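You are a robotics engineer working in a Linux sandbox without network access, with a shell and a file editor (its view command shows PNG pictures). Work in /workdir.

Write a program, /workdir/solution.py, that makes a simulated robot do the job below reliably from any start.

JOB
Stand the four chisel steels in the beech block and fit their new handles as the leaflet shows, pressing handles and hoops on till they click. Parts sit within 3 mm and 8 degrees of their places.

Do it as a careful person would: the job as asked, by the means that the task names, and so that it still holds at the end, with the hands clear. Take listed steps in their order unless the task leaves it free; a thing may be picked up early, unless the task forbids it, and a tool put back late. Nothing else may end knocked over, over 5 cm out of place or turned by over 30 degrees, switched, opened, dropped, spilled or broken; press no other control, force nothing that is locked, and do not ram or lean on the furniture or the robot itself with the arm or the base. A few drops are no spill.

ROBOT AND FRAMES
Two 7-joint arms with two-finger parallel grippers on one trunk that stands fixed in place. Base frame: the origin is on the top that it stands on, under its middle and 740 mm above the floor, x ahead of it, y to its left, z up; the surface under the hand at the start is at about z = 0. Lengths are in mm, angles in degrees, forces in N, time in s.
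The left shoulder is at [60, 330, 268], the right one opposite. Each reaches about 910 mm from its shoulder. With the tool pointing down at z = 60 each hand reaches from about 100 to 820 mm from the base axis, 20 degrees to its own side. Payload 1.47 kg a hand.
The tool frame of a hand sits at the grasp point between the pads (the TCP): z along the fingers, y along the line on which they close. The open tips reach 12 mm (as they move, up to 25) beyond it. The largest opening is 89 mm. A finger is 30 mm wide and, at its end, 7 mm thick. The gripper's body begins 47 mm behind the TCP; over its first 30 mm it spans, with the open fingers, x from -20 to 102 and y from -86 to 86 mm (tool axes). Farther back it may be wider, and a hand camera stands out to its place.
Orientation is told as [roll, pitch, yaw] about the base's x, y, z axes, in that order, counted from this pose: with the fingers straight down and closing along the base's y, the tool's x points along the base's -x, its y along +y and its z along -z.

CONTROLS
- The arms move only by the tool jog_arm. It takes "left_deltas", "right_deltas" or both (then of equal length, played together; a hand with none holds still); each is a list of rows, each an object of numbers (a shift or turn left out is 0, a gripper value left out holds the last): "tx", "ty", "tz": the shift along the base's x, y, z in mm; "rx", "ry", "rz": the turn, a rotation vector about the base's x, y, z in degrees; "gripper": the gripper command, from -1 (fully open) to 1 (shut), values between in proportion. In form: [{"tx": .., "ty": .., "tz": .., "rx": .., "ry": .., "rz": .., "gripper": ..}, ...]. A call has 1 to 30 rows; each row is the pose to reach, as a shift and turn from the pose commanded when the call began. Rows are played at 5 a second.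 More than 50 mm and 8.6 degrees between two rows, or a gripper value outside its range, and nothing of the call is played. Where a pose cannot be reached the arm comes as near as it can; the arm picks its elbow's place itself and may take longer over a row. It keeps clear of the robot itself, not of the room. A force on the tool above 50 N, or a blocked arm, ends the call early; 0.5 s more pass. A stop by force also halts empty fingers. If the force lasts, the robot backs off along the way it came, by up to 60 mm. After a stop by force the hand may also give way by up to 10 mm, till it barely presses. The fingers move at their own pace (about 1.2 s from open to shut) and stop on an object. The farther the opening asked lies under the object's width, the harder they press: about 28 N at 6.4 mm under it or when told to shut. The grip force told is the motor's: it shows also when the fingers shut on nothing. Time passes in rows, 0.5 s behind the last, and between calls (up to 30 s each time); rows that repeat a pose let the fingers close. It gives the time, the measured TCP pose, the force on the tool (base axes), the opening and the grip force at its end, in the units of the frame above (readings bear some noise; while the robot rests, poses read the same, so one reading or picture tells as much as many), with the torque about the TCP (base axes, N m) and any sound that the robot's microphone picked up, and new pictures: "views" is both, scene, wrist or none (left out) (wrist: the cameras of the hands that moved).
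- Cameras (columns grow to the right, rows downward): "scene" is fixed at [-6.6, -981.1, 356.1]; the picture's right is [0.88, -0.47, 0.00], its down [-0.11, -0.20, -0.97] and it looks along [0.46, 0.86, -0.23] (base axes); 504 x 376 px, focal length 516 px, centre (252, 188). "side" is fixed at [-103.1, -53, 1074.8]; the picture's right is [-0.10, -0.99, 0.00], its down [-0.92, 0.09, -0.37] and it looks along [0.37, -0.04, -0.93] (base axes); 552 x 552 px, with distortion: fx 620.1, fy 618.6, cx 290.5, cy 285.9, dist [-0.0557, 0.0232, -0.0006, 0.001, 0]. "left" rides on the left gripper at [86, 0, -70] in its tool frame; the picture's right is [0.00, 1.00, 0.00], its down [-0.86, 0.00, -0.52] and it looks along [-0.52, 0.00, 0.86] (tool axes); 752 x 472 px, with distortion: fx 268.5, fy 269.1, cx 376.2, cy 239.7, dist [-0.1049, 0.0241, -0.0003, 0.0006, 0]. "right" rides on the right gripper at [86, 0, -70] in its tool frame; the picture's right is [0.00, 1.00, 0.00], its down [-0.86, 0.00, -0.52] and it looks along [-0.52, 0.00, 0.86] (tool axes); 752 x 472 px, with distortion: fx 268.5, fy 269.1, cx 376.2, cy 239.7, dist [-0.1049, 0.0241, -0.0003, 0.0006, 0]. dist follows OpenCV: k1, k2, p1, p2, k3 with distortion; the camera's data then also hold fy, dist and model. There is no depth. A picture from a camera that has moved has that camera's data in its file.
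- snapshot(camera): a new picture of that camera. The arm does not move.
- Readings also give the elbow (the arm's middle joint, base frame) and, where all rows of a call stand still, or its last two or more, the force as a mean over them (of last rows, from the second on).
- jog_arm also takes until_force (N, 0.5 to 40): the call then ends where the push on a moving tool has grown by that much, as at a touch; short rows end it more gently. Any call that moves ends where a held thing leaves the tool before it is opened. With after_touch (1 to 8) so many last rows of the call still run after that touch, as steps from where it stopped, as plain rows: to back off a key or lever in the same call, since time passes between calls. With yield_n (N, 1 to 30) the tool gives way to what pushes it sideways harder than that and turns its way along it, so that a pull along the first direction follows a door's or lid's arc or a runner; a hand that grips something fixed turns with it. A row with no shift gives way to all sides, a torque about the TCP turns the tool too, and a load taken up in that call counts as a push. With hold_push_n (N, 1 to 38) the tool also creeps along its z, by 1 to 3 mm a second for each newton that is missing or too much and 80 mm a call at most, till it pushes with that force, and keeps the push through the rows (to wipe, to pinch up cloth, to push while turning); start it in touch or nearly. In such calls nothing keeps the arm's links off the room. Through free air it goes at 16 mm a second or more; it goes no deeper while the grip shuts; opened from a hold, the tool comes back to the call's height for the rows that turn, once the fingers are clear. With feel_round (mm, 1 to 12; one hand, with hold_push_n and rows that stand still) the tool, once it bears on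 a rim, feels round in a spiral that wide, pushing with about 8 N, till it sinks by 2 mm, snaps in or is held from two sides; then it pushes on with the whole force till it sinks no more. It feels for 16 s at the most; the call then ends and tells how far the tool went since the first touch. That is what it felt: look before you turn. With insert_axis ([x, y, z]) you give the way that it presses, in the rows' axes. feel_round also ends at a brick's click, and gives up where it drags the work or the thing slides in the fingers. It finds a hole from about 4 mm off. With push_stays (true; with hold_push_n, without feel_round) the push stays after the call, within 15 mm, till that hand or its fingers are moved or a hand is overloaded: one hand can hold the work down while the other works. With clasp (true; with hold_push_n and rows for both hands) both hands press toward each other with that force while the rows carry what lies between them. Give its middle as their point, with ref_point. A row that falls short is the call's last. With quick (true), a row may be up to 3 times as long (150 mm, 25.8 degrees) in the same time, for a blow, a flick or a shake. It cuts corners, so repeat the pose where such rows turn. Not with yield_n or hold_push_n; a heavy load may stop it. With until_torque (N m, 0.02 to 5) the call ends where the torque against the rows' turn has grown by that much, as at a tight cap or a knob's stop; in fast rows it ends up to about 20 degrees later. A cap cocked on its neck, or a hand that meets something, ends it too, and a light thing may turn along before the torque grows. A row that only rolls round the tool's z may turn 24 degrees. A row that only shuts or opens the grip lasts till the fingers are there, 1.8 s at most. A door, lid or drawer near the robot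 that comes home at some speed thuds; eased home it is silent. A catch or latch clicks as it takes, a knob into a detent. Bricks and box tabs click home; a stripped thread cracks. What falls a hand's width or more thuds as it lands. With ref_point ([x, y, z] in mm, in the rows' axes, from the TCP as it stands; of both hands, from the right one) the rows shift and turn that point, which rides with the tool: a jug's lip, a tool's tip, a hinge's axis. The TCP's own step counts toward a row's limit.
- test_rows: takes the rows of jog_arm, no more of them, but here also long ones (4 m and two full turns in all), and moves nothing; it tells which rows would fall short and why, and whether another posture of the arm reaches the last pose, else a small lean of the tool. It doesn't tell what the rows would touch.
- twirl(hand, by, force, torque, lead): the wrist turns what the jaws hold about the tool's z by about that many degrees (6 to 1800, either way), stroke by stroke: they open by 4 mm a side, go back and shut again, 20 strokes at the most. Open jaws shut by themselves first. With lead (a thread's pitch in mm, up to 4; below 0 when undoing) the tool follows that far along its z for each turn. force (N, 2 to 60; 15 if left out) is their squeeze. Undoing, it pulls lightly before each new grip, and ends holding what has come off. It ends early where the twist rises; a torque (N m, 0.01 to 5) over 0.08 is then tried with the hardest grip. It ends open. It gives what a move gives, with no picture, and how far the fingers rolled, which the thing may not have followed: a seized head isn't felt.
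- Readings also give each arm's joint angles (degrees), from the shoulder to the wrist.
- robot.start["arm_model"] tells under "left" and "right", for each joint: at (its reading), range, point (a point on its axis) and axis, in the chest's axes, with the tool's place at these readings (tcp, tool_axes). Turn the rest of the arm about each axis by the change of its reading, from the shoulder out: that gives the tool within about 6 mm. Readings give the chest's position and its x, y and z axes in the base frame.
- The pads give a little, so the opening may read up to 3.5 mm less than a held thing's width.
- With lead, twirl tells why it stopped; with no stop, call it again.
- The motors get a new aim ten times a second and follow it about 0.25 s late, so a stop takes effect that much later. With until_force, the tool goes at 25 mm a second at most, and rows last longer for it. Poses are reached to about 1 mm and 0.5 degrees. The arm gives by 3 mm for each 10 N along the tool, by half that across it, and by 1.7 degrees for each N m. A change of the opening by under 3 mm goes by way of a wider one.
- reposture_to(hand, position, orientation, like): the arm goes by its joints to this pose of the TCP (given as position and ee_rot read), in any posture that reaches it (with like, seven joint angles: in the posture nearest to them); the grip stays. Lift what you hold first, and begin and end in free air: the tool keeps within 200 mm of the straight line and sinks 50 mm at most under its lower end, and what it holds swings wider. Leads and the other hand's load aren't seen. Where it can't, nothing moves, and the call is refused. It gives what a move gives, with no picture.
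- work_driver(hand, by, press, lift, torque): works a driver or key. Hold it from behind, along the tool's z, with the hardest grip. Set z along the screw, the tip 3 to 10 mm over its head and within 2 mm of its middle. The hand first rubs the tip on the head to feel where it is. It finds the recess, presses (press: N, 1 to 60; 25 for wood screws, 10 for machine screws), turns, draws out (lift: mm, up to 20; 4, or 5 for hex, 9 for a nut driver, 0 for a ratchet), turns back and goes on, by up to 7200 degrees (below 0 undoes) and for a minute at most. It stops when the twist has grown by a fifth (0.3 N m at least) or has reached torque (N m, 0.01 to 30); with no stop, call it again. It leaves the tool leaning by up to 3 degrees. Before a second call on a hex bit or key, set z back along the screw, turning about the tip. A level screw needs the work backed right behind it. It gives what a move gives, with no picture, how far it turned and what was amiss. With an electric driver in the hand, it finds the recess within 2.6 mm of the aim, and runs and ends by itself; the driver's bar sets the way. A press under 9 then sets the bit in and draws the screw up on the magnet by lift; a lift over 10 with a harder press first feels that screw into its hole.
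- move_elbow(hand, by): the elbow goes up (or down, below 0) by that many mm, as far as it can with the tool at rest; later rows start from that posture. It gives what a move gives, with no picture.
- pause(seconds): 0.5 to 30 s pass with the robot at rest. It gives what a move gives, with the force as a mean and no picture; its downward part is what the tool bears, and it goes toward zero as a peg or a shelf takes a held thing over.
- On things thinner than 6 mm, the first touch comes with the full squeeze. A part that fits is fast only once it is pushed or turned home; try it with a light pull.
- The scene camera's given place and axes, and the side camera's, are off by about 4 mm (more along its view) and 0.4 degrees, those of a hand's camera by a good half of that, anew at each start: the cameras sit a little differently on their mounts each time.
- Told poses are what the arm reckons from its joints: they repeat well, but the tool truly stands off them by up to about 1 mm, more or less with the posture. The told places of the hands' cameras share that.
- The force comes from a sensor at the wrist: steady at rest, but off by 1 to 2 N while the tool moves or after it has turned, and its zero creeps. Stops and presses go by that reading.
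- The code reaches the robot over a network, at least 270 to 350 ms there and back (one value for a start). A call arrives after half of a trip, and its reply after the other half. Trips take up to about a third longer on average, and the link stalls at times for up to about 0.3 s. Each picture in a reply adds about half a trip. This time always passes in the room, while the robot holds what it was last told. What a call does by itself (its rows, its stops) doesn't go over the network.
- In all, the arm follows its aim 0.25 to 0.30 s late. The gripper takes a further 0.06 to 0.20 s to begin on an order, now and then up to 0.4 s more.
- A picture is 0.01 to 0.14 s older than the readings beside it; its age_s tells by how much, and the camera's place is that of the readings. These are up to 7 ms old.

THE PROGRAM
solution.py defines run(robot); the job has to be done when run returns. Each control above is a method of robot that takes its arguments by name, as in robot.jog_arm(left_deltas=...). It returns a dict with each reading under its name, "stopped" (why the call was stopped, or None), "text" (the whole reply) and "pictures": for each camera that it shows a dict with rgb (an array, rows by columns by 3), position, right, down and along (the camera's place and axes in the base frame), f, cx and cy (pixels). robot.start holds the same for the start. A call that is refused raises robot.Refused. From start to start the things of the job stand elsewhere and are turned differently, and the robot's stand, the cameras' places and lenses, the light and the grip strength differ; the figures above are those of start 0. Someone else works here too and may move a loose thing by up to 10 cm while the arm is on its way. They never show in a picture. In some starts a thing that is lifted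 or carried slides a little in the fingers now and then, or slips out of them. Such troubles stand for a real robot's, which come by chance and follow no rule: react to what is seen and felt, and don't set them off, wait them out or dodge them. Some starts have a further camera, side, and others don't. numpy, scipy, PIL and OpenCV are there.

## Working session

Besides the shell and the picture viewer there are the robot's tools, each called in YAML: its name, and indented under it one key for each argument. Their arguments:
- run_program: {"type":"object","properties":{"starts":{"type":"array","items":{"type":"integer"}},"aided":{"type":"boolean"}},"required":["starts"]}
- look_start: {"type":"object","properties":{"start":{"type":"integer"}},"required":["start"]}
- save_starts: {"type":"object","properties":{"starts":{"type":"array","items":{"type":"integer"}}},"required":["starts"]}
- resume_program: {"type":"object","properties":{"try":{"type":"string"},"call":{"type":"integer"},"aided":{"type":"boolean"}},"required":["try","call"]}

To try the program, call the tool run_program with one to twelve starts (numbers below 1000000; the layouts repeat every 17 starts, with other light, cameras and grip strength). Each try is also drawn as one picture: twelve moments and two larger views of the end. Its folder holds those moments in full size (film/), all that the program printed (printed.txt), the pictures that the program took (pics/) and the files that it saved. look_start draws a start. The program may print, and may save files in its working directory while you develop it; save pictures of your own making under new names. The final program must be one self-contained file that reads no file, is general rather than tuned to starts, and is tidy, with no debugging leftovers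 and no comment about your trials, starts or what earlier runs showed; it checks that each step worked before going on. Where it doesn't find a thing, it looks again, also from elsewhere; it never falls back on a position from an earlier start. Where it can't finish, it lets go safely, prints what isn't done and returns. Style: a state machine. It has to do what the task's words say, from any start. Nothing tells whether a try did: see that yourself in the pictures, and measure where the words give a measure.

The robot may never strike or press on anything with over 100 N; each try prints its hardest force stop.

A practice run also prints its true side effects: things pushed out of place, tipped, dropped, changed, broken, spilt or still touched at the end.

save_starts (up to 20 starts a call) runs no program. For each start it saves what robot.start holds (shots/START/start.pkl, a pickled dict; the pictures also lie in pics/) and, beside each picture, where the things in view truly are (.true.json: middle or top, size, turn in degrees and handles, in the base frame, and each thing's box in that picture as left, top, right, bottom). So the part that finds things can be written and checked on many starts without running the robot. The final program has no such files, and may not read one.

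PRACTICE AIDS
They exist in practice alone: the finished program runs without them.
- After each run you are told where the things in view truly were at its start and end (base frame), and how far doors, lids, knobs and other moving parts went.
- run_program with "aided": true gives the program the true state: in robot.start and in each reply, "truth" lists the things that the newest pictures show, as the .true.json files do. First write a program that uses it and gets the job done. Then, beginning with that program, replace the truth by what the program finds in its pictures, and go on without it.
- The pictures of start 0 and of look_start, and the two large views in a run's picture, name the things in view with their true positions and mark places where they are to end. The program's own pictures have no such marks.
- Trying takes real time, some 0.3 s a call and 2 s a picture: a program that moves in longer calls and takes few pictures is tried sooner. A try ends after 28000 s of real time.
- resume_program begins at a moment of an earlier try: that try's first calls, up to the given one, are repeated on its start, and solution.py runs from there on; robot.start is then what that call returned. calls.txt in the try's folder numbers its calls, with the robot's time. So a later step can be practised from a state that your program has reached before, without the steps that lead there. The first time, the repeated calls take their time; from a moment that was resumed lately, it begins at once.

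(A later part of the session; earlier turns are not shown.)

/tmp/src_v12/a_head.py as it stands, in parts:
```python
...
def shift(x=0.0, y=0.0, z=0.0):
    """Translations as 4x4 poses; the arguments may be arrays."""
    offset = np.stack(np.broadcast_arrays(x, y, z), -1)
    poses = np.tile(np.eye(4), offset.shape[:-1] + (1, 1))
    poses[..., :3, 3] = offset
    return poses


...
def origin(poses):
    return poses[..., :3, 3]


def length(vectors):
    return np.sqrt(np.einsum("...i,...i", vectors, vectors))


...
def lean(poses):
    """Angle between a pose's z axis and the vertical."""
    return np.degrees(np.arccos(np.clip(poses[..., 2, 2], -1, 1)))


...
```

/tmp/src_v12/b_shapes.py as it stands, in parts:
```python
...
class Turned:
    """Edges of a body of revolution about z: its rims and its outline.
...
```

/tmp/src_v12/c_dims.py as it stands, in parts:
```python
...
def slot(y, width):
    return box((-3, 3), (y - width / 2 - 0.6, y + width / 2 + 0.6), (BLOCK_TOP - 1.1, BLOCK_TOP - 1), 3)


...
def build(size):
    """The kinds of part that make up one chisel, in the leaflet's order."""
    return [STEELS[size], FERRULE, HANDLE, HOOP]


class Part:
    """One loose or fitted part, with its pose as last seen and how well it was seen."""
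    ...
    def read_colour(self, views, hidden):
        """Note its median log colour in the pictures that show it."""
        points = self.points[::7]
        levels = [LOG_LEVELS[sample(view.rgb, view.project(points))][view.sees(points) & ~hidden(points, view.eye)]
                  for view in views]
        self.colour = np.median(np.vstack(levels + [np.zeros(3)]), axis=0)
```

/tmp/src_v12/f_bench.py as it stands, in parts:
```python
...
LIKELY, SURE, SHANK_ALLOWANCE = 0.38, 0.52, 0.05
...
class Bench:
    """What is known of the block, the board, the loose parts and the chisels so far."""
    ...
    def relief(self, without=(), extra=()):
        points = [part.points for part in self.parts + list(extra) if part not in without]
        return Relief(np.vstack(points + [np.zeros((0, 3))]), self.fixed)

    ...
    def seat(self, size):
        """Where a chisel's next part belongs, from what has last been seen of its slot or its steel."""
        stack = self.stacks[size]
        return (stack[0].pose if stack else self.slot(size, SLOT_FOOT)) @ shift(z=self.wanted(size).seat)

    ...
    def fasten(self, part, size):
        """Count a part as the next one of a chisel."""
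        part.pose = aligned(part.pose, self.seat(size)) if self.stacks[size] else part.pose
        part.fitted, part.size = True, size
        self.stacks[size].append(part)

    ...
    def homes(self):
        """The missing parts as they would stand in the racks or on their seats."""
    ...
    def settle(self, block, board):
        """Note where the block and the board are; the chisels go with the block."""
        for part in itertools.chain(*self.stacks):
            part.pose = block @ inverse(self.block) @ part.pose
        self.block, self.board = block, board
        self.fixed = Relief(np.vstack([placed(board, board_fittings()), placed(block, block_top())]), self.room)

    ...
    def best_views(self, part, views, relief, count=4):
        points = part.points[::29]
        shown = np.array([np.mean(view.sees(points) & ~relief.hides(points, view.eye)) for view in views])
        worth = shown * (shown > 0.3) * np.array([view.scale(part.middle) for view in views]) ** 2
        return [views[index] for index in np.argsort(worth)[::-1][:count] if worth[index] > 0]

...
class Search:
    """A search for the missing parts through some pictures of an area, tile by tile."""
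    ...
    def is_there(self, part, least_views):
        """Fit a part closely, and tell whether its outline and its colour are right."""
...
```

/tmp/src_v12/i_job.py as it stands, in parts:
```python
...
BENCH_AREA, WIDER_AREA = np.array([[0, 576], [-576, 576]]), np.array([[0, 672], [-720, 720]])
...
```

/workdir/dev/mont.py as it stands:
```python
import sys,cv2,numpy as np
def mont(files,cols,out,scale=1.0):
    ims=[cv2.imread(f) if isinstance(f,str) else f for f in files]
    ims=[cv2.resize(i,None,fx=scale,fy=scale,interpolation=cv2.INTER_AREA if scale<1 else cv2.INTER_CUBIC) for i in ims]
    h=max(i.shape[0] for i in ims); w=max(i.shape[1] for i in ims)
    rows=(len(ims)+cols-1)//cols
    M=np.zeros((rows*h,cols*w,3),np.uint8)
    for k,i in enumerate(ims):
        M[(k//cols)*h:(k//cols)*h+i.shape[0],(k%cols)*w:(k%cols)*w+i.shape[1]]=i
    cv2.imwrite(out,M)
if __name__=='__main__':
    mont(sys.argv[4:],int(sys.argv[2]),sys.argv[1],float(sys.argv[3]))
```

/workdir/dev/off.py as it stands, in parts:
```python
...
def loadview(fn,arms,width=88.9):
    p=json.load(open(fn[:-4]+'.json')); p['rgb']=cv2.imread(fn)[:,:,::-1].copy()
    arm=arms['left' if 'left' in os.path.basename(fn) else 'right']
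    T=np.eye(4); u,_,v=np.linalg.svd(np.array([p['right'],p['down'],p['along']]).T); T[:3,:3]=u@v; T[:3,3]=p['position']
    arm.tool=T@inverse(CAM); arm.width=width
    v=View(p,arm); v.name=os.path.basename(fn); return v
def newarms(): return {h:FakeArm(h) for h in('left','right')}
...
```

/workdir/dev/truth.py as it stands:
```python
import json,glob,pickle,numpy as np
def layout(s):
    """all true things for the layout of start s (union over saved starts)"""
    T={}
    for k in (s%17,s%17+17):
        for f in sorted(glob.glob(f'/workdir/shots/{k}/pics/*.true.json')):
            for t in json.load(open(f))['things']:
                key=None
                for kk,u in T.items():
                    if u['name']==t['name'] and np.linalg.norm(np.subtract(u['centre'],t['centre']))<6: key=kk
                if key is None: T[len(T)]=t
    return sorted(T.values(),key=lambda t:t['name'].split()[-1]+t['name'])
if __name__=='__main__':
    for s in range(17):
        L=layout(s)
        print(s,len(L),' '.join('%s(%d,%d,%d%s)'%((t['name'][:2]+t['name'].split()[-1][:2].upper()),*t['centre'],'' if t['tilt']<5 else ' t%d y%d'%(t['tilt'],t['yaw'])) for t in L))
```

View /tmp/m268.png

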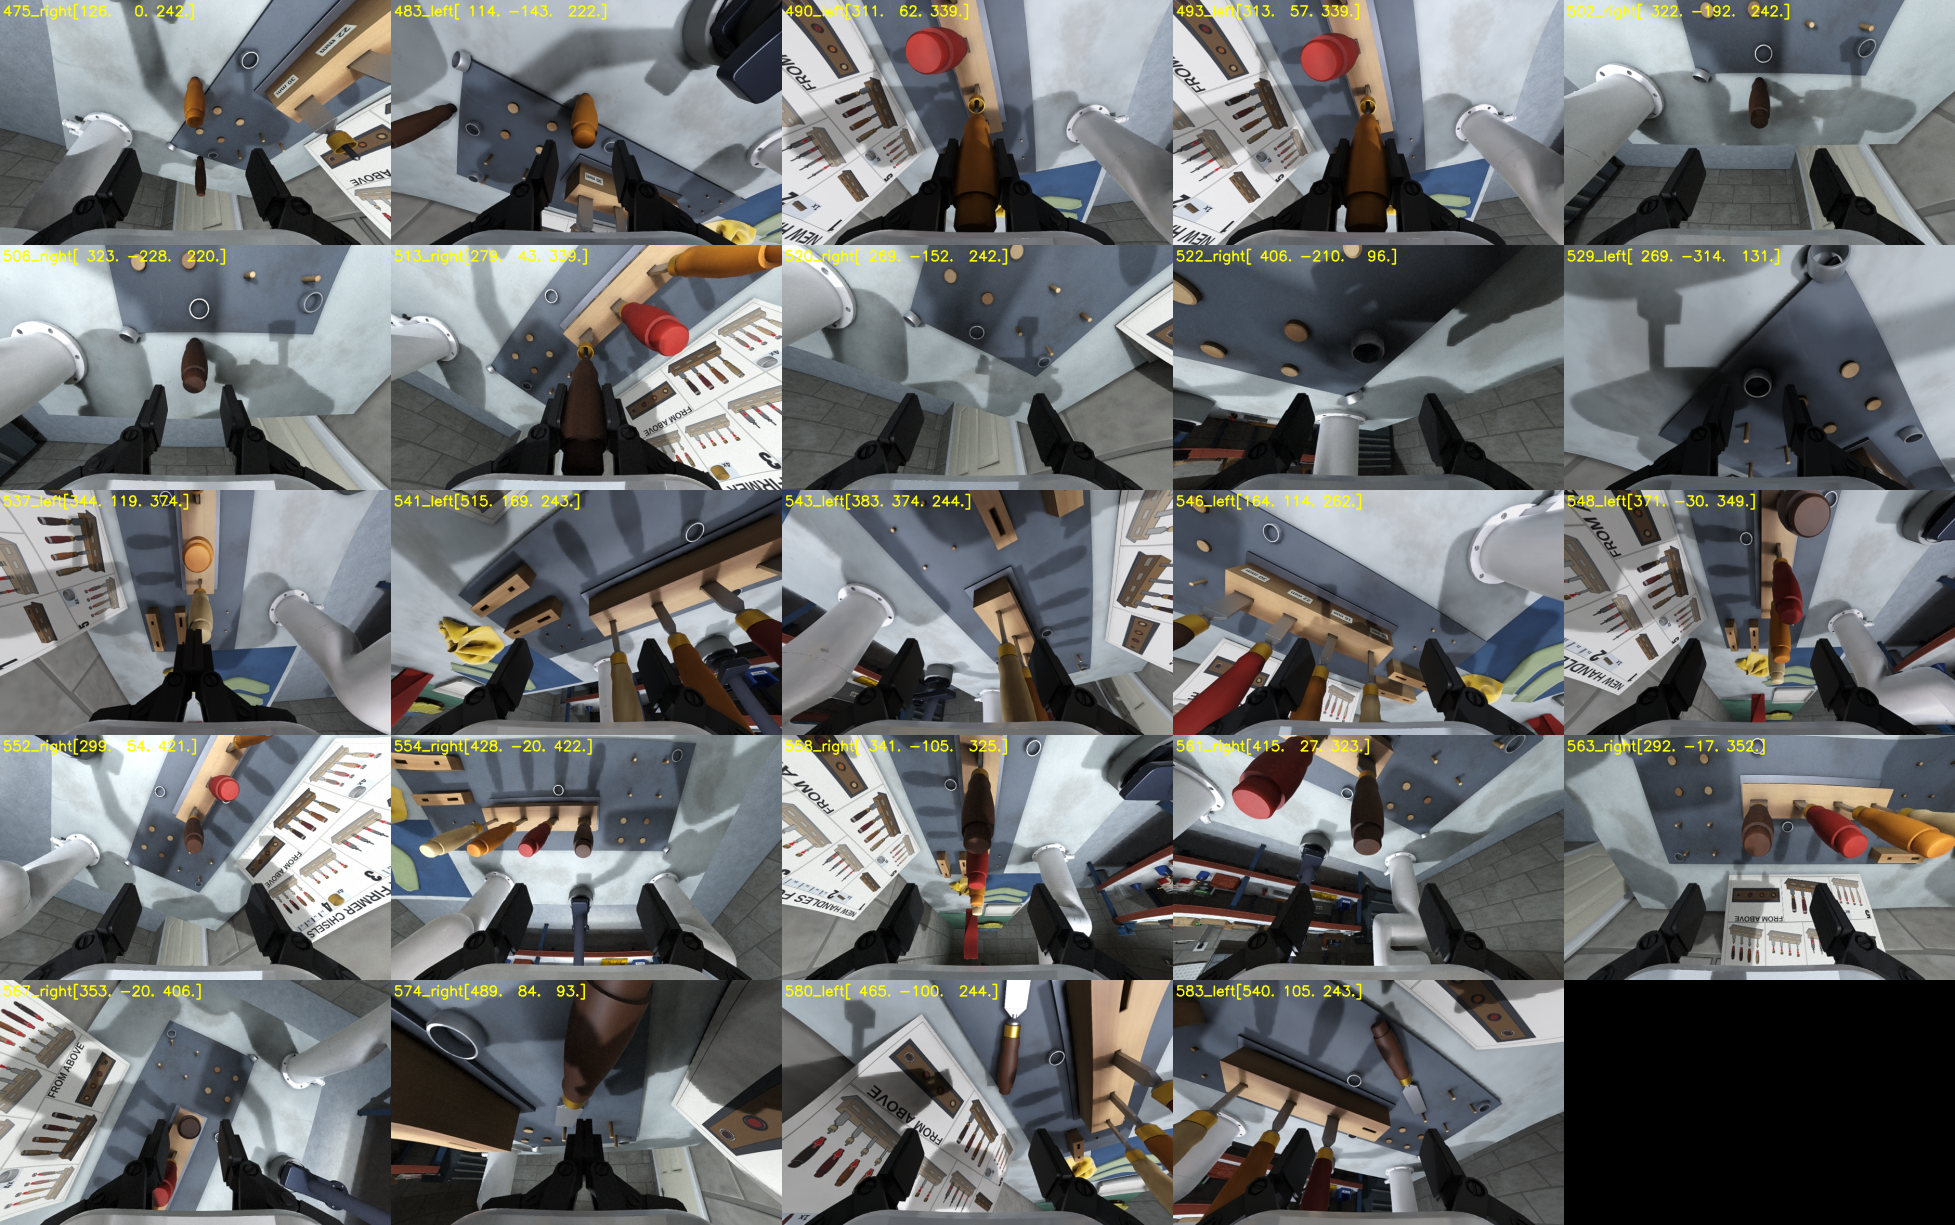

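```bash
cd /workdir && sed -n '/^class Part/,$p' src/f_bench.py | sed -n '1,75p'; echo ...; sed -n '/def review/,$p' src/f_bench.py
```

```text
...
    def review(self, views, area, aloft):
        """Forget the loose parts of an area that are gone, and look there for all that are missing."""
        for part in self.loose():
            inside = ((area[:, 0] < part.middle[:2]) & (part.middle[:2] < area[:, 1])).all()
            doubtful = part.failures and part.score < SURE
            if inside and (doubtful or not self.shows(part, views) and not self.confirm(part, views)):
                self.parts.remove(part)
        if self.missing():
            Search(self, views, area).run(aloft)
        self.sort_handles()

    def sort_handles(self):
        """Tell by their colours which chisel each loose handle belongs on."""
        handles = [part for part in self.parts if part.kind is HANDLE]

        def misfit(sizes):
            errors = np.array([part.colour for part in handles]) @ TINT - WOODS[list(sizes)]
            against = sum(100 * (part.fitted and part.size != size) + 0.07 * part.refusals[size]
                          for part, size in zip(handles, sizes))
            return np.square(errors - errors.sum(0) / (len(handles) + 2)).sum() + against

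        if handles:
            for part, size in zip(handles, min(itertools.permutations(range(4), len(handles)), key=misfit)):
                part.size = size


def distinct(parts, distance, angle=180):
    """The parts by falling score, without those that lie near a better one and lean like it."""
    parts = sorted(parts, key=lambda part: -part.score)
    middles, leans = np.array([part.middle for part in parts]), np.array([lean(part.pose) for part in parts])
    kept = []
    for index, middle in enumerate(middles):
        if ((length(middles[kept] - middle) > distance) | (np.abs(leans[kept] - leans[index]) > angle)).all():
            kept.append(index)
    return [parts[index] for index in kept]


class Search:
    """A search for the missing parts through some pictures of an area, tile by tile."""

    def __init__(self, bench, views, area):
        self.bench, self.views = bench, views
        self.axes = [np.arange(low, high + TILE, TILE) for low, high in area]
        self.tiles = grid(*self.axes)
        self.relief, self.fields = bench.relief(), {}

    def run(self, aloft):
        """Look in the racks and on the seats, then on the ground, and with aloft also on and against other things."""
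        bench = self.bench
        for shape, pose in [(BLOCK, bench.block), (BOARD, bench.board)]:
            self.explain(shape, pose)
        for part in bench.parts:
            self.explain(part.kind.shape, part.pose)
        for part in bench.homes():
            home = part.middle
            if self.is_there(part, 1) and length(part.middle - home) < 9:
                self.add(part)
        self.read_edges()
        glances = [self.glance(tile, 8) for tile in self.tiles]
        edges, warmth = (self.smoothed([glance[item] for glance in glances], size) for item, size in ((2, 13), (3, 5)))
        for kind, count in bench.missing().items():
            self.read_edges()
            cells = grid(range(16), range(16)).sum(1) % (1 if kind.is_ring else 2) == 0
            promising = cells & (edges > (0.11 if kind.is_steel else 0.2)) & kind.has_warmth(warmth)
            hits = [hit for tile, glance, spots in zip(self.tiles, glances, promising) if spots.any()
                    for hit in self.scan(kind, self.rests(tile, kind.level, 0, BOARD_TOP), glance, spots)]
            found = self.best_of(hits, count, [])
            if aloft and sum(part.score > SURE for part in found) < count:
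                hits = [hit for mouth in bench.mouths() if kind.is_steel for hit in self.scan_slot(kind, mouth)]
                found = self.best_of(hits + [hit for tile in self.tiles for hit in self.scan_aloft(kind, tile, cells)],
                                     count, found)
            for part in distinct(found, 9):
                self.add(part)
        for view in self.views:
            view.unexplained[:] = 1

    def explain(self, shape, pose):
        for view in self.views:
            view.explain(shape, pose, self.bench.fixed.hides)

    def read_edges(self):
        self.relief = self.bench.relief()
        for view in self.views:
            self.fields[view] = view.edge_field(1.5)

    def add(self, part):
        if part.kind in self.bench.missing() and not any(part.meets(other) for other in self.bench.loose()):
            self.bench.parts.append(part)
            self.explain(part.kind.shape, part.pose)

    def glance(self, tile, height):
        """The views that show a tile best at some height, their weights, and the edges and warmth they show there."""
        fixed = self.bench.fixed
        spots = np.c_[tile + tile_offsets(3), np.zeros(256)]
        spots[:, 2] = np.maximum(self.bench.floor(spots) + height, fixed.height(spots) + 8)
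        weights = np.array([view.sees(spots) * (300 / length(spots - view.eye)) ** 4 for view in self.views])
        order = np.argsort(-weights.mean(1))[:6]
        weights = np.array([weights[index] * ~fixed.hides(spots, self.views[index].eye) for index in order])
        best = np.argsort(-weights.mean(1))[:4]
        views, weights = [self.views[index] for index in order[best]], weights[best]
        weights *= (spots[:, 2] < height + 45) / (weights.sum(0) + 0.1)
        edges, warmth = 0, 0
        for view, weight in zip(views, weights):
            pixels = view.project(spots)
            levels = LOG_LEVELS[sample(view.rgb, pixels)]
            edges += weight * length(sample(self.fields[view], pixels))
            warmth += weight * (levels[:, 0] - levels[:, 2])
        return views, weights, edges, warmth

    def smoothed(self, values, size):
        """Values of the cells of all tiles, each averaged with its neighbours."""
        rows, columns = map(len, self.axes)
        image = np.reshape(values, (rows, columns, 16, 16)).swapaxes(1, 2).reshape(16 * rows, 16 * columns)
        return cv2.blur(image, (size, size)).reshape(rows, 16, columns, 16).swapaxes(1, 2).reshape(-1, 256)

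    def rests(self, tile, attitudes, *floors):
        """Those attitudes, set on some floors, in which a part would be borne at two places somewhere on a tile."""
        lifts = shift(*tile, floors)[:, None]
        poses, undersides = (lifts @ attitudes[0]).reshape(-1, 4, 4), placed(lifts, attitudes[1])
        points = undersides.reshape(len(poses), 1, -1, 3) + np.c_[tile_offsets(12), np.zeros(16)][:, None]
        touch = points[..., 2] < self.relief.height(points, 6) + 5
        buried = (points[..., 2] < self.relief.height(points) - 8).sum(-1) > 2
        span = np.where(touch.any(-1), 11 - touch.argmax(-1) - touch[..., ::-1].argmax(-1), 0)
        return poses[((span > 3) & ~buried).any(1)]

    def scan(self, kind, poses, glance, cells):
        """The best matches of a kind, at some poses, in some cells of a tile."""
        offsets = tile_offsets(3)[cells]
        scores = np.zeros((len(poses), len(offsets)))
        for view, weight in zip(glance[0], glance[1][:, cells]):
            if weight.max() > 0.12 and len(poses):
                scores += weight * match(view, self.fields[view], kind.shape, poses, offsets)
        hits = []
        for group in (lean(poses) < 1, lean(poses) > 1):
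            if group.any():
                alike = scores * group[:, None]
                hits += [Part(kind, shift(*offsets[cell]) @ poses[alike[:, cell].argmax()], alike[:, cell].max())
                         for cell in np.argsort(-alike.max(0))[:24]]
        return distinct(hits, 9, 30)

    def scan_aloft(self, kind, tile, cells):
        """The best matches of a kind on top of the block or a rack, or leaning on anything, in a tile."""
        poses = np.concatenate([self.rests(tile, kind.level, RACK_TOP, BLOCK_TOP),
                                self.rests(tile, kind.leaning, self.bench.floor(np.r_[tile, 0][None])[0])])
        return self.scan(kind, poses, self.glance(tile, 35), cells) if len(poses) else []

    def scan_slot(self, kind, mouth):
        """The best matches of a steel that has dropped into a slot and stuck there, high and aslant."""
        along, across, depth = grid(range(-28, 29, 2), range(-16, 17, 2), range(2, 41, 3)).T
        poses = (mouth @ turn(along, across) @ shift(z=-depth))[np.hypot(along, 2 * across) * depth < 400]
        views = self.bench.best_views(Part(kind, mouth), self.views, self.relief)
        if not views:
            return []
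        offsets = grid([0], range(-8, 9, 2))
        scores = np.mean([match(view, self.fields[view], kind.shape, poses, offsets) for view in views], axis=0)
        return [Part(kind, shift(*offsets[scores[index].argmax()]) @ poses[index], scores[index].max())
                for index in np.argsort(-scores.max(1))[:20]]

    def could_rest(self, part, slack):
        """Whether a part lies on something or sticks in a slot, neither in the air nor deep in the bench's fittings."""
        if self.bench.is_in_slot(part):
            return True
        points, fixed = part.points[::5], self.bench.fixed
        buried = np.mean(points[:, 2] < fixed.height(points) - slack) > 0.15
        return (self.relief.overlap(points, 0) > -slack and not buried
                and part.middle[2] > fixed.height(part.middle) - slack)

    def is_there(self, part, least_views):
        """Fit a part closely, and tell whether its outline and its colour are right."""
        seeing = self.bench.best_views(part, self.views, self.relief)
        rolls = [45, -45] * (not part.upright)
        rivals = [part.pose @ turn(z=roll) for roll in rolls] if part.kind.is_steel else [part.turned_over()]
        sunk = (self.bench.floor(part.points) - part.points[:, 2]).max()
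        rivals += [raised(part.pose, min(sunk, 6))] * bool(sunk > 2)
        if len(seeing) < least_views or self.bench.fit(part, seeing, self.relief, rivals) < LIKELY:
            return False
        part.read_colour(seeing, self.relief.hides)
        return part.kind.has_warmth(part.colour[0] - part.colour[2]) or part.kind.is_steel and part.upright

    def is_mirage(self, part):
        """Whether a faint match lies where others have already failed to bear a closer look."""
        return part.score < SURE and sum(length(other.middle - part.middle) < 20 for other in self.bench.vanished) > 1

    def best_of(self, hits, count, found):
        """The parts found so far and those among the likeliest hits, until there are enough sure ones."""
        tries = 0
        for part in distinct(hits, 9, 30):
            sure = [other for other in found if other.score > SURE]
            if tries == 44 or len(sure) >= count:
                break
            if self.could_rest(part, 8) and not any(part.meets(other) for other in self.bench.parts + sure):
                tries += 1
                if self.is_there(part, 2) and self.could_rest(part, 5) and not self.is_mirage(part):
                    found = distinct(found + [part], 9)
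        return found
```

```bash
cd /workdir && grep -n "def \|^class " src/f_bench.py; grep -n "HOOP\b\|HANDLE\b" src/c_dims.py; sed -n '30,80p' dev/off.py; ls dev | tr '\n' ' '
```

```text
5:class Relief:
10:    def __init__(self, points, ground=None):
15:    def cells(self, points):
19:    def height(self, points, margin=0):
27:    def overlap(self, points, margin):
31:    def room(self, points, height):
36:    def bears(self, part):
43:    def hides(self, points, eye):
50:def slab(xs, ys, height):
55:def post(x, y, radius, height):
60:def robot_and_room():
67:def leaflet(ys):
74:def board_fittings():
83:def block_top():
87:def unknown_bench():
104:def tile_offsets(step):
108:class Bench:
111:    def __init__(self):
118:    def relief(self, without=(), extra=()):
122:    def hazards(self):
126:    def loose(self):
129:    def missing(self):
134:    def floor(self, points):
138:    def slot(self, size, height=BLOCK_TOP):
141:    def wanted(self, size):
145:    def seat(self, size):
150:    def occupant(self, size):
158:    def fasten(self, part, size):
164:    def mouths(self):
169:    def is_in_slot(self, part):
174:    def homes(self):
183:    def settle(self, block, board):
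190:    def find_block(self, views):
211:    def find_leaflet(self, fields):
221:    def find_cloths(self, views):
236:    def calibrate(self, views, parts, reach):
245:    def is_in_place(self, views):
254:    def sight_slot(self, view, size):
262:    def sight_chisel(self, view, size):
274:    def tipping(self, size):
278:    def best_views(self, part, views, relief, count=4):
284:    def level_rest(self, kind, pose):
304:    def fit(self, part, views, relief, rivals=()):
324:    def confirm(self, part, views):
334:    def orient(self, part, views):
343:    def shows(self, part, views):
351:    def review(self, views, area, aloft):
362:    def sort_handles(self):
366:        def misfit(sizes):
377:def distinct(parts, distance, angle=180):
388:class Search:
391:    def __init__(self, bench, views, area):
397:    def run(self, aloft):
427:    def explain(self, shape, pose):
431:    def read_edges(self):
436:    def add(self, part):
441:    def glance(self, tile, height):
460:    def smoothed(self, values, size):
466:    def rests(self, tile, attitudes, *floors):
476:    def scan(self, kind, poses, glance, cells):
491:    def scan_aloft(self, kind, tile, cells):
497:    def scan_slot(self, kind, mouth):
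509:    def could_rest(self, part, slack):
518:    def is_there(self, part, least_views):
530:    def is_mirage(self, part):
534:    def best_of(self, hits, count, found):
94:HANDLE = Kind("handle", Shape(HANDLE_BODY), 88, (0.03, 9), [(60, 80, 31.6, None)], 114, 30, clicks=True)
95:HOOP = Kind("hoop", Shape(HOOP_BODY), 90, (-9, 0.2), [(0, 10, 27.6, None)], 214, 14.5, clicks=True)
100:    return [STEELS[size], FERRULE, HANDLE, HOOP]
    for P,px,n,w in O:
        if hidden: w=w*~hidden(P,v.eye)
        for u in ((px[w>.2]-[x0,y0]+.5)*s-.5): cv2.circle(im,(int(u[0]*16),int(u[1]*16)),16 if s>2 else 8,(0,255,0),-1,cv2.LINE_AA,4)
    return im
def sheet(ims,W=1500):
    rows=[];row=[];w=0
    for i in ims:
        if w+i.shape[1]>W and row: rows.append(hstack(row));row=[];w=0
        row.append(i);w+=i.shape[1]+2
    rows.append(hstack(row)); return vstack(rows)
from truth import layout
def rundir(s): return sorted(glob.glob(f'/workdir/runs/*_start{s}'))[0]
def survey(s):
    arms=newarms(); F=[f for f in sorted(glob.glob(rundir(s)+'/pics/*.png')) if ('left' in f or 'right' in f) and '/000_' not in f]
    return arms,[loadview(f,arms) for f in F]
def trueblock(s):
    t=[t for t in layout(s) if t['name'].startswith('narrow')][0]['centre']
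    return np.array([335 if t[0]>450 else 285,t[1]-235.])
def show(im,name='/tmp/m.png'): cv2.imwrite(name,im)
def calibrated(s):
    arms,V=survey(s); tb=trueblock(s)
    b,bo=calibrate(V,[BLOCK,BOARD],[shift(*tb)]*2,Relief(placed(shift(*tb),np.vstack([board_fittings(),block_top()]))).hides,9)
    return arms,V,b,bo
def truepose(t,flip=False):
    """rough pose from a truth record"""
    n=t['name']; kind=FERRULE if 'ferr' in n else HOOP if 'hoop' in n else HANDLE if 'handle' in n else STEELS[['na','me','wi','br'].index(n[:2])]
    if t['tilt']<5: R=np.eye(4)
    else: R=turn(z=t['yaw']-90+180*flip)@turn(y=t['tilt'])
    return kind,shift(*t['centre'])@R@shift(z=-kind.height/2)
def part_refine(kind,pose,V,hid,up,reaches=7):
    c=placed(pose,UP[None]*kind.height/2)[0]
    return refine(kind.shape,pose,V,shift(*c),[4,4,1,.2,.2,3] if up else [4,4,4,10,10,10],hid,reaches)
KINDS={k.name:k for k in STEELS+[FERRULE,HANDLE,HOOP]}
def known(s):
    arms,V=survey(s); B=Bench(); b,bo,parts,mounts=pickle.load(open(f'/workdir/dev/found{s}.pkl','rb'))
    for k in arms: arms[k].mount=mounts[k]
    for v in V: v.mask_gripper()
    B.settle(b,bo)
    for n,p,sc,col in parts: B.parts.append(Part(KINDS[n],p,sc)); B.parts[-1].colour=col
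    return arms,V,B
def state(run,n):
    d=glob.glob(f'/workdir/runs/{run}')[0]; S=pickle.load(open(f'{d}/dbg/state{n:03d}.pkl','rb')); B=Bench(); B.settle(S['block'],S['board'])
    for nm,p,sc,size,fit,col in S['parts']:
        q=Part(KINDS[nm],p,sc); q.size,q.fitted,q.colour=size,fit,col; B.parts.append(q)
    st=pickle.load(open('/workdir/shots/0/start.pkl','rb')); arms=[Arm(n,st) for n in('left','right')]
    for a,m in zip(arms,S['mounts']): a.mount=m
    return B,arms
class FakeRobot:
    def __init__(s,n): s.start=pickle.load(open(f'/workdir/shots/{n}/start.pkl','rb'))
def setup(run,n):
    """bench with stacks, mover, planner"""
__pycache__ base.py build.sh dbg.py dims.py found34.pkl found35.pkl found36.pkl found37.pkl found38.pkl found39.pkl found40.pkl found41.pkl found42.pkl found43.pkl found44.pkl found45.pkl found46.pkl found47.pkl found48.pkl found49.pkl found50.pkl geo.py grasps.py hooks.py ls_truth.py mont.py mos.py off.py plot.py probe_guard.py probe_guard2.py probe_guard3.py rec.py rect.py resume.txt resume_sol.py sub.py t_134.py t_152.py t_152b.py t_162.py t_177.py t_228.py t_228b.py t_228c.py t_b2.py t_bev.py t_bev2.py t_block.py t_cloth.py t_cloth2.py t_col.py t_coll.py t_coll2.py t_coll3.py t_cov.py t_d2.py t_d3.py t_dim1.py t_find.py t_find2.py t_flip.py t_gate.py t_guard.py t_hand.py t_held.py t_held2.py t_held3.py t_l16.py t_leaf.py t_leaf2.py t_leaf3.py t_lost.py t_m44.py t_m45.py t_miss.py t_ori.py t_ori2.py t_ori3.py t_ori4.py t_p70.py t_p74.py t_plan.py t_plans.py t_roll.py t_route.py t_route2.py t_route3.py t_seat.py t_seat2.py t_seat3.py t_sweep.py t_viv.py truth.py v.py wrapper.py 
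```

```bash
cd /workdir && sed -n '1,48p;108,182p;254,350p' src/f_bench.py; sed -n '/^class Part/,$p' src/c_dims.py; grep -n "HANDLE_BODY\|HOOP_BODY" -A2 src/c_dims.py | head -20
```

```text
# ---------------------------------------------------------------- the bench

class Relief:
    """Height map of what stands on the bench."""

    CELL, CORNER, SIZE = 2.0, np.array([-200.0, -900.0]), (500, 900)

    def __init__(self, points, ground=None):
        self.heights = np.zeros(self.SIZE, np.float32) if ground is None else ground.heights.copy()
        np.maximum.at(self.heights, self.cells(points), points[:, 2].astype(np.float32))
        self._widened = {0: self.heights}

    def cells(self, points):
        index = np.round((points[..., :2] - self.CORNER) / self.CELL).astype(int)
        return np.clip(index[..., 0], 0, self.SIZE[0] - 1), np.clip(index[..., 1], 0, self.SIZE[1] - 1)

    def height(self, points, margin=0):
        """The greatest height within a margin round each point."""
        if margin not in self._widened:
            size = 2 * round(margin / self.CELL) + 1
            disc = cv2.getStructuringElement(cv2.MORPH_ELLIPSE, (size, size))
            self._widened[margin] = cv2.dilate(self.heights, disc if size > 3 else None)
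        return self._widened[margin][self.cells(points)]

    def overlap(self, points, margin):
        """How far each set of points reaches below the tops of things within a margin; below 0 when clear."""
        return (self.height(points, margin) - points[..., 2]).max(-1, initial=-np.inf)

    def room(self, points, height):
        """How far each point is from anything that stands taller than a height."""
        open_ground = (self.heights <= height).astype(np.uint8)
        return self.CELL * cv2.distanceTransform(open_ground, cv2.DIST_L2, 5)[self.cells(points)]

    def bears(self, part):
        """Whether a part would stay as it is: sunk into nothing, with its middle over what it touches."""
        points = part.points[::3]
        touching = points[points[:, 2] < self.height(points, 4) + 2] - part.middle
        return (np.mean(points[:, 2] < self.height(points) - 2) < 0.06
                and (touching @ circle(1, 0).T).max(0, initial=-np.inf).min() > -3)

    def hides(self, points, eye):
        sight = eye - points
        sight /= length(sight)[..., None]
        probes = points[..., None, :] + np.geomspace(4, 200, 26)[:, None] * sight[..., None, :]
        return ((self.height(probes) > probes[..., 2] + 3) & (probes[..., 2] < eye[..., None, 2])).any(-1)

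class Bench:
    """What is known of the block, the board, the loose parts and the chisels so far."""

    def __init__(self):
        self.room = Relief(robot_and_room())
        self.fixed = Relief(unknown_bench(), self.room)
        self.cloths = Relief(np.zeros((0, 3)))
        self.block = self.board = None
        self.parts, self.stacks, self.vanished = [], [[] for _ in SLOT_Y], []

    def relief(self, without=(), extra=()):
        points = [part.points for part in self.parts + list(extra) if part not in without]
        return Relief(np.vstack(points + [np.zeros((0, 3))]), self.fixed)

    def hazards(self):
        """The relief, with the missing parts wherever they could stand tall."""
        return self.relief(extra=[Part(part.kind, raised(part.pose, 25 * part.kind.is_steel)) for part in self.homes()])

    def loose(self):
        return [part for part in self.parts if not part.fitted]

    def missing(self):
        """How many parts of each kind have not been found."""
        wanted = collections.Counter({HANDLE: 4, FERRULE: 4, **dict.fromkeys(STEELS[::-1], 1), HOOP: 4})
        return wanted - collections.Counter(part.kind for part in self.parts)

    def floor(self, points):
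        local = placed(inverse(self.board), points)
        return BOARD_TOP * (np.abs(local[..., :2] - (30, 0)) < (150, 390)).all(-1)

    def slot(self, size, height=BLOCK_TOP):
        return self.block @ shift(0, SLOT_Y[size], height)

    def wanted(self, size):
        """The kind of part that a chisel needs next; None when it is whole."""
        return (build(size) + [None])[len(self.stacks[size])]

    def seat(self, size):
        """Where a chisel's next part belongs, from what has last been seen of its slot or its steel."""
        stack = self.stacks[size]
        return (stack[0].pose if stack else self.slot(size, SLOT_FOOT)) @ shift(z=self.wanted(size).seat)

    def occupant(self, size):
        """A loose part that rests on a chisel or over its slot, if there is one."""
        for part in self.loose():
            points = placed(inverse(self.slot(size)), part.points[::5])
            if ((length(points[:, :2]) < 18) & (points[:, 2] > 0)).any():
                return part
        return None

    def fasten(self, part, size):
        """Count a part as the next one of a chisel."""
        part.pose = aligned(part.pose, self.seat(size)) if self.stacks[size] else part.pose
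        part.fitted, part.size = True, size
        self.stacks[size].append(part)

    def mouths(self):
        """The tops of the racks' slots and of the block's free ones."""
        return ([self.board @ shift(x, y, RACK_TOP) for x, y in RACK_SLOTS]
                + [self.slot(size) for size in range(4) if not self.stacks[size]])

    def is_in_slot(self, part):
        """Whether a part is a steel that sticks in some slot, however deep."""
        mouths = placed(inverse(part.pose), origin(np.array(self.mouths())))
        return part.kind.is_steel and lean(part.pose) < 35 and (length(mouths - mouths.clip(0, 45 * UP)) < 12).any()

    def homes(self):
        """The missing parts as they would stand in the racks or on their seats."""
        if self.block is None:
            return []
        parts = [Part(kind, self.board @ shift(x, y, RACK_FOOT)) for kind, (x, y) in zip(STEELS, RACK_SLOTS)]
        parts += [Part(self.wanted(size), raised(self.seat(size), rise))
                  for rise in (0, 10) for size in range(4) if self.wanted(size)]
        return [part for part in parts if part.kind in self.missing()]

    def sight_slot(self, view, size):
        """Correct the block's pose from a close picture of a slot; gives whether it shows."""
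        block, score = refine(BLOCK, self.block, [view], self.slot(size), [2, 2, 0.1, 0.02, 0.02, 0.7],
                              self.relief().hides, 5)
        if score > LIKELY:
            self.settle(block, self.board)
        return score > LIKELY

    def sight_chisel(self, view, size):
        """See which way a chisel leans in its slot; gives whether it shows."""
        stack, pivot = self.stacks[size], self.slot(size)
        shape = Shape(*[(piece, lift + part.kind.seat) for part in stack[2:] or stack
                        for piece, lift in part.kind.shape.pieces])
        starts = pivot @ turn(y=np.arange(-2, 3)) @ shift(z=SLOT_FOOT - BLOCK_TOP)
        foot, score = best_fit(shape, starts, [view], pivot, [1.2, 1.2, 0.3, 1, 1, 2], self.relief(stack).hides, 5)
        if score > LIKELY - 0.05:
            for part in stack:
                part.pose = foot @ shift(z=part.kind.seat)
        return score > LIKELY - 0.05

    def tipping(self, size):
        """How far a chisel's top part stands off its slot's axis, across the row."""
        return placed(inverse(self.slot(size)), self.stacks[size][-1].middle[None])[0, 0]

    def best_views(self, part, views, relief, count=4):
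        points = part.points[::29]
        shown = np.array([np.mean(view.sees(points) & ~relief.hides(points, view.eye)) for view in views])
        worth = shown * (shown > 0.3) * np.array([view.scale(part.middle) for view in views]) ** 2
        return [views[index] for index in np.argsort(worth)[::-1][:count] if worth[index] > 0]

    def level_rest(self, kind, pose):
        """The level pose that a part is near, with axes and spreads for its errors; None if it is far from level."""
        middle, tilt = Part(kind, pose).middle, lean(pose)
        along, floor = turn(z=heading(pose[:3, 2])) @ turn(y=tilt), self.fixed.height(middle)
        if kind.is_steel:
            foot = self.board[2, 3] + (RACK_FOOT if pose[2, 3] < (RACK_FOOT + SLOT_FOOT) / 2 else SLOT_FOOT)
            if tilt < 8 and abs(pose[2, 3] - foot) < 6:
                return shift(*middle[:2], foot) @ turn(z=heading(pose[:3, 0])), np.eye(4), [3, 3, 0.1, 1, 1, 3]
            if tilt > 45 and abs(pose[2, 1]) < 0.3:
                return shift(*origin(pose)) @ along, along, [3, 3, 3, 3, 3, 0.5]
        elif min(tilt, 180 - tilt) < (45 if kind.is_ring else 12) and abs(middle[2] - kind.height / 2 - floor) < 5:
            pose = shift(*middle[:2], floor + kind.height / 2) @ turn(y=180 * (tilt > 90)) @ shift(z=-kind.height / 2)
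            return pose, np.eye(4), [3, 3, 0.1, 0.01, 0.01, 0.01]
        elif abs(tilt - kind.lying) < 12:
            pose = shift(*middle) @ along @ turn(y=kind.lying - tilt) @ shift(z=-kind.height / 2)
            sunk = floor - placed(pose, kind.points)[:, 2].min()
            if abs(sunk) < 5:
                return raised(pose, sunk), along, [0.5, 3, 3, 5, 0.5, 0.01]
        return None

    def fit(self, part, views, relief, rivals=()):
        """Correct a loose part's pose from pictures, beginning with it and with any rival poses; gives its score."""
        kind, frame, fits = part.kind, shift(*part.middle), []
        for start in (part.pose, *rivals):
            spread = [4, 4, 4] + [12 if kind.is_ring else 8] * 3
            pose, score = refine(kind.shape, start, views, frame, spread, relief.hides)
            fits.append((score - (0.05 if relief.bears(Part(kind, pose)) else 0.12), score, pose))
            if len(fits) == 1 and score < LIKELY - 0.15:
                break
            for pose, axes, spread in filter(None, (self.level_rest(kind, start), self.level_rest(kind, pose))):
                pose, score = refine(kind.shape, pose, views, frame @ axes, spread, relief.hides, 3)
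                fits.append((score + 0.02, score + 0.02, pose))
        _, part.score, part.pose = max(fits, key=lambda fit: fit[0])
        if kind.is_steel:
            shank = refine(Shape(SHANK), part.pose, views, part.pose, [0.2] * 6, relief.hides, 1)[1]
            part.score = min(part.score, shank + SHANK_ALLOWANCE)
        elif 1 < lean(part.pose) < 179:
            part.pose = shift(*origin(part.pose)) @ turn(z=heading(part.pose[:3, 2])) @ turn(y=lean(part.pose))
        return part.score

    def confirm(self, part, views):
        """Whether the pictures show a part about where it was; if so, its pose is brought up to date."""
        relief, seen = self.relief([part]), Part(part.kind, part.pose)
        views = self.best_views(part, views, relief)
        if views and self.fit(seen, views, relief) > LIKELY - 0.15 and length(seen.middle - part.middle) > 3:
            self.fit(seen, views, relief)
        if seen.score > LIKELY:
            part.pose, part.score = seen.pose, seen.score
        return seen.score > LIKELY

    def orient(self, part, views):
        """Add what close pictures tell of which way round a part is to what is known of that."""
        relief, rival = self.relief([part]), Part(part.kind, part.turned_over())
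        self.fit(rival, views, relief)
        part.conviction = part.conviction / 2 + part.merit(views, relief.hides) - rival.merit(views, relief.hides)
        if part.conviction < 0:
            part.pose = rival.pose if rival.score > LIKELY else part.turned_over()
            part.conviction *= -1

    def shows(self, part, views):
        """False where a part should show in the pictures and doesn't."""
        relief = self.relief([part])
        views = self.best_views(part, views, relief)
        spread = [1.5, 1.5, 1.5, 2, 2, 2]
        return not views or refine(part.kind.shape, part.pose, views, shift(*part.middle), spread,
                                   relief.hides, 3)[1] > LIKELY - 0.08

class Part:
    """One loose or fitted part, with its pose as last seen and how well it was seen."""

    def __init__(self, kind, pose, score=0.0):
        self.kind, self.pose, self.score = kind, pose, score
        self.size = kind.size
        self.colour, self.refusals = np.zeros(3), [0] * 4
        self.fitted, self.failures, self.parkings, self.conviction = False, 0, 0, 0.0

    @property
    def middle(self):
        return placed(self.pose, self.kind.height / 2 * UP[None])[0]

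    @property
    def points(self):
        return placed(self.pose, self.kind.points)

    @property
    def upright(self):
        return lean(self.pose) < 8

    def meets(self, other):
        """Whether the two would take up the same room."""
        if length(self.middle - other.middle) > (self.kind.height + other.kind.height) / 2 + 15:
            return False
        local = placed(inverse(other.pose), self.points[::5])
        inside = (length(local[:, :2]) < other.kind.radius - 2) & (local[:, 2] > 0) & (local[:, 2] < other.kind.height)
        return inside.mean() > 0.12 or length(self.middle - other.middle) < 12

    def doubt(self, size):
        """Note that it would not click onto a chisel: it may be upside down, or belong on another."""
        self.conviction -= 0.08
        self.refusals[size] += 1

    def turned_over(self):
        half = self.kind.height / 2
        return self.pose @ shift(z=half) @ turn(y=180) @ shift(z=-half)

    def open_ends(self):
        """The ways in which those of its ends look that can be seen from above."""
        return [normal for normal in (self.pose[:3, 2], -self.pose[:3, 2]) if normal[2] > -0.3]

    def merit(self, views, hidden):
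        """How well some pictures bear out that it is this way round."""
        total = 0.0 if self.kind.marks else self.score
        for view, (here, there, normal) in itertools.product(views, self.kind.marks):
            pairs = placed(self.pose, np.array([here, there]))
            sight = view.eye - pairs[0].mean(0)
            facing = rotated(self.pose, np.array(normal)) @ sight / length(sight)
            shown = view.sees(pairs[0]) & ~hidden(pairs[0], view.eye)
            if facing > 0.3 and shown.mean() > 0.5:
                levels = LOG_LEVELS[sample(view.rgb, view.project(pairs[:, shown]))]
                contrast = np.median(np.abs(levels[0] - levels[1]).mean(1))
                total += facing * (140 / length(sight)) ** 2 * (min(contrast, 0.4) - 0.07)
        return total

    def read_colour(self, views, hidden):
        """Note its median log colour in the pictures that show it."""
        points = self.points[::7]
        levels = [LOG_LEVELS[sample(view.rgb, view.project(points))][view.sees(points) & ~hidden(points, view.eye)]
                  for view in views]
        self.colour = np.median(np.vstack(levels + [np.zeros(3)]), axis=0)
20:HANDLE_BODY = Turned([(0, 0), (9.4, 0), (9.4, 14.4), (11.9, 14.4), (13.9, 23.5), (12.7, 32), (14.4, 46),
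21-                      (15.3, 57), (15.8, 68), (15.3, 85), (13.6, 100), (11.2, 100), (11.2, 112),
22-                      (9.8, 114.5), (0, 114.5)], {1: 1, 3: 0.5, 10: 1, 11: 1, 13: 1}, 4)
23:HOOP_BODY = Turned([(12.8, 0), (13.8, 0), (13.8, 10), (12.7, 12.6), (11.5, 12.6), (11.5, 1.5)],
24-                   {0: 1, 1: 1, 3: 1, 4: 1}, 3.5)
25-FERRULE_BODY = Turned([(3.9, 0), (11.5, 0), (11.5, 16), (10, 16), (10, 1.5), (3.9, 1.5)],
--
94:HANDLE = Kind("handle", Shape(HANDLE_BODY), 88, (0.03, 9), [(60, 80, 31.6, None)], 114, 30, clicks=True)
95:HOOP = Kind("hoop", Shape(HOOP_BODY), 90, (-9, 0.2), [(0, 10, 27.6, None)], 214, 14.5, clicks=True)
96-
97-
```

```bash
cd /workdir && cat dev/t_lost.py | head -40; python - <<'E'
import json,glob,numpy as np
fs=sorted(glob.glob('runs/048_start273/pics/*.json'))
print([ (f.split('/')[-1][:-5]) for f in fs][:5])
E
grep -c . runs/048_start273/calls.txt; awk '{d=$2-p; p=$2} {print}' runs/048_start273/calls.txt | head -0; ls -l --time-style=full-iso runs/048_start*/printed.txt | awk '{print $7,$9}' | sort
```

```text
from off import *
def load(run,n,lo,hi):
    B,arms=state(run,n); A=newarms()
    for a in arms: A[a.name].mount=a.mount
    F=[f for f in sorted(glob.glob(f'/workdir/runs/{run}/pics/*.png')) if lo<=int(os.path.basename(f)[:3])<=hi and ('left' in f or 'right' in f)]
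    return B,arms,[loadview(f,A) for f in F]
if __name__=='__main__':
    for lo,hi,area in((147,156,np.array([[140,380],[-84,156]])),(163,196,BENCH_AREA)):
        B,arms,V=load('020_start52',117,lo,hi)
        for p in B.parts:
            if p.fitted: B.stacks[p.size].append(p)
        known=list(B.parts); t=time.process_time(); B.review(V,area,True)
        print(len(V),[(p.kind.name,p.middle,round(lean(p.pose)),p.score) for p in B.parts if p not in known],list(k.name for k in B.missing()),time.process_time()-t)
    new=[p for p in B.parts if p not in known]
    if new:
        p=new[0]; show(sheet([draw(v,[(p.kind.shape,p.pose)],s=3) for v in B.best_views(p,V,B.relief([p]))]))
        m=Planner(B,arms).next_move(p,3,arms[0]); print(m and (m.cost,m.fits,m.arm.name,180-lean(m.pick),m.width))
['000_left', '000_right', '000_scene', '000_side', '005_left']
449
20:44:06.324263626 runs/048_start266/printed.txt
20:45:37.780267484 runs/048_start273/printed.txt
20:45:55.864268247 runs/048_start259/printed.txt
20:46:32.260269782 runs/048_start271/printed.txt
20:46:50.096270534 runs/048_start265/printed.txt
20:47:02.345473317 runs/048_start261/printed.txt
20:47:15.438598062 runs/048_start272/printed.txt
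20:48:16.596274182 runs/048_start263/printed.txt
20:48:46.850286845 runs/048_start262/printed.txt
20:49:07.764276341 runs/048_start260/printed.txt
20:50:15.216279186 runs/048_start264/printed.txt
21:26:46.836371624 runs/048_start268/printed.txt
```

```bash
cd /workdir && for d in runs/04[578]_*; do echo -n "$(tail -1 $d/calls.txt | cut -d' ' -f2) "; done; echo; cat > dev/t_phantom.py <<'E'
from off import *
SPIGOT=Turned([(13.6,100),(11.2,100),(11.2,112),(9.8,114.5),(0,114.5)],{},4) if 0 else None
def bench(bx,by,upto=3):
    B=Bench(); B.settle(shift(bx,by),shift(bx,by))
    for step in range(upto):
        for size in range(4):
            p=Part(build(size)[step],B.seat(size),1); B.parts.append(p); B.fasten(p,size)
    return B
def views(run,lo,hi):
    A=newarms(); F=[f for f in sorted(glob.glob(f'/workdir/runs/{run}/pics/*.png')) if lo<=int(os.path.basename(f).split('_')[0])<=hi and ('left' in f or 'right' in f)]
    return [loadview(f,A) for f in F]
def test(run,bx,by,lo,hi,label):
    B=bench(bx,by); V=views(run,lo,hi); S=Search(B,V,BENCH_AREA)
    for p in B.homes():
        home=p.middle; size=int(np.argmin([length(origin(B.slot(k))[:2]-home[:2]) for k in range(4)]))
        ok=S.is_there(p,1) and length(p.middle-home)<9
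        seeing=B.best_views(p,V,S.relief); h=B.stacks[size][2]; h.read_colour(B.best_views(h,V,B.relief([h])),B.relief([h]).hides)
        print(label,size,'ACCEPT' if ok else '-     ','score %.2f'%p.score,'d',(p.middle-home).round(),'lean %.0f'%lean(p.pose),'warm %.2f'%(p.colour[0]-p.colour[2]),'handle %.2f'%(h.colour[0]-h.colour[2]),len(seeing),flush=True)
if __name__=='__main__':
    print(LIKELY,SURE)
    test('048_start268',335,100,541,548,'bare a')
    test('048_start268',335,100,552,554,'bare b')
    test('048_start268',335,100,552,563,'bare c')
    test('048_start268',335,100,880,916,'hoops 0-2')
E
timeout 100 python dev/t_phantom.py
```

```text
956.8 980.5 1419.2 1407.8 1031.7 1103.5 1123.7 1013.1 1138.5 1177.1 1023.4 1208.4 1463.0 1081.7 1240.8 1415.3 960.7 1020.0 1153.2 1193.0 1164.7 1602.2 1080.1 1191.1 1009.0 1237.7 1117.8 1226.5 1171.8 1318.9 1073.6 947.3 3539.1 1117.9 1123.5 1029.2 
0.38 0.52
bare a 0 -      score 0.36 d [3. 1. 2.] lean 3 warm 0.00 handle 0.42 1
bare a 1 -      score 0.42 d [3. 2. 2.] lean 173 warm 0.68 handle 0.79 1
bare a 2 -      score 0.42 d [ 4.  1. -1.] lean 10 warm 0.67 handle 0.75 1
bare a 3 ACCEPT score 0.40 d [ 2. -2. -4.] lean 27 warm 0.20 handle 0.14 1
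bare a 0 -      score 0.35 d [2. 0. 0.] lean 161 warm 0.00 handle 0.42 1
bare a 1 -      score 0.17 d [ 2. -0. -0.] lean 11 warm 0.00 handle 0.79 1
bare a 2 -      score 0.10 d [ 2.  1. -0.] lean 7 warm 0.00 handle 0.75 1
bare a 3 -      score 0.23 d [ 2. -1. -2.] lean 19 warm 0.00 handle 0.14 1
bare b 0 -      score 0.19 d [1. 0. 1.] lean 5 warm 0.00 handle 0.37 1
bare b 1 -      score 0.14 d [-0.  1.  1.] lean 8 warm 0.00 handle 0.93 1
bare b 2 -      score 0.46 d [ 2.  1. -3.] lean 5 warm 0.47 handle 0.67 2
bare b 3 -      score 0.51 d [ 2. -0. -5.] lean 17 warm 0.21 handle 0.30 2
bare b 0 -      score 0.13 d [2. 1. 0.] lean 5 warm 0.00 handle 0.37 1
bare b 1 -      score 0.10 d [ 2.  1. -0.] lean 7 warm 0.00 handle 0.93 1
bare b 2 -      score 0.39 d [ 1.  0. -5.] lean 10 warm 0.46 handle 0.67 2
bare b 3 -      score 0.23 d [-1.  0. -3.] lean 3 warm 0.00 handle 0.30 2
bare c 0 -      score 0.44 d [ 3.  2. -0.] lean 173 warm 0.26 handle 0.37 2
bare c 1 -      score 0.33 d [1. 1. 0.] lean 5 warm 0.00 handle 0.93 3
bare c 2 -      score 0.32 d [ 2.  1. -1.] lean 0 warm 0.00 handle 0.73 4
bare c 3 -      score 0.38 d [ 2. -1. -3.] lean 8 warm 0.28 handle 0.32 4
bare c 0 -      score 0.15 d [ 3. -1.  2.] lean 7 warm 0.00 handle 0.37 2
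bare c 1 -      score 0.19 d [ 1.  3. -1.] lean 9 warm 0.00 handle 0.93 3
bare c 2 -      score 0.23 d [ 1.  1. -1.] lean 13 warm 0.00 handle 0.73 4
bare c 3 -      score 0.21 d [ 1. -0.  0.] lean 5 warm 0.00 handle 0.32 4
hoops 0-2 0 -      score 0.19 d [-1. -0.  0.] lean 10 warm 0.00 handle 0.40 1
hoops 0-2 1 -      score 0.14 d [-0.  0.  1.] lean 10 warm 0.00 handle 0.68 1
hoops 0-2 2 ACCEPT score 0.66 d [ 5.  4. -3.] lean 169 warm 0.17 handle 0.38 3
hoops 0-2 3 -      score 0.12 d [ 1. -1.  3.] lean 8 warm 0.00 handle -0.14 3
hoops 0-2 0 -      score 0.04 d [-0.  0.  1.] lean 2 warm 0.00 handle 0.40 1
hoops 0-2 1 -      score 0.14 d [1. 1. 1.] lean 11 warm 0.00 handle 0.68 1
hoops 0-2 2 ACCEPT score 0.42 d [ 2.  4. -4.] lean 9 warm 0.09 handle 0.38 3
hoops 0-2 3 -      score 0.16 d [0. 2. 4.] lean 13 warm 0.00 handle -0.14 3
```

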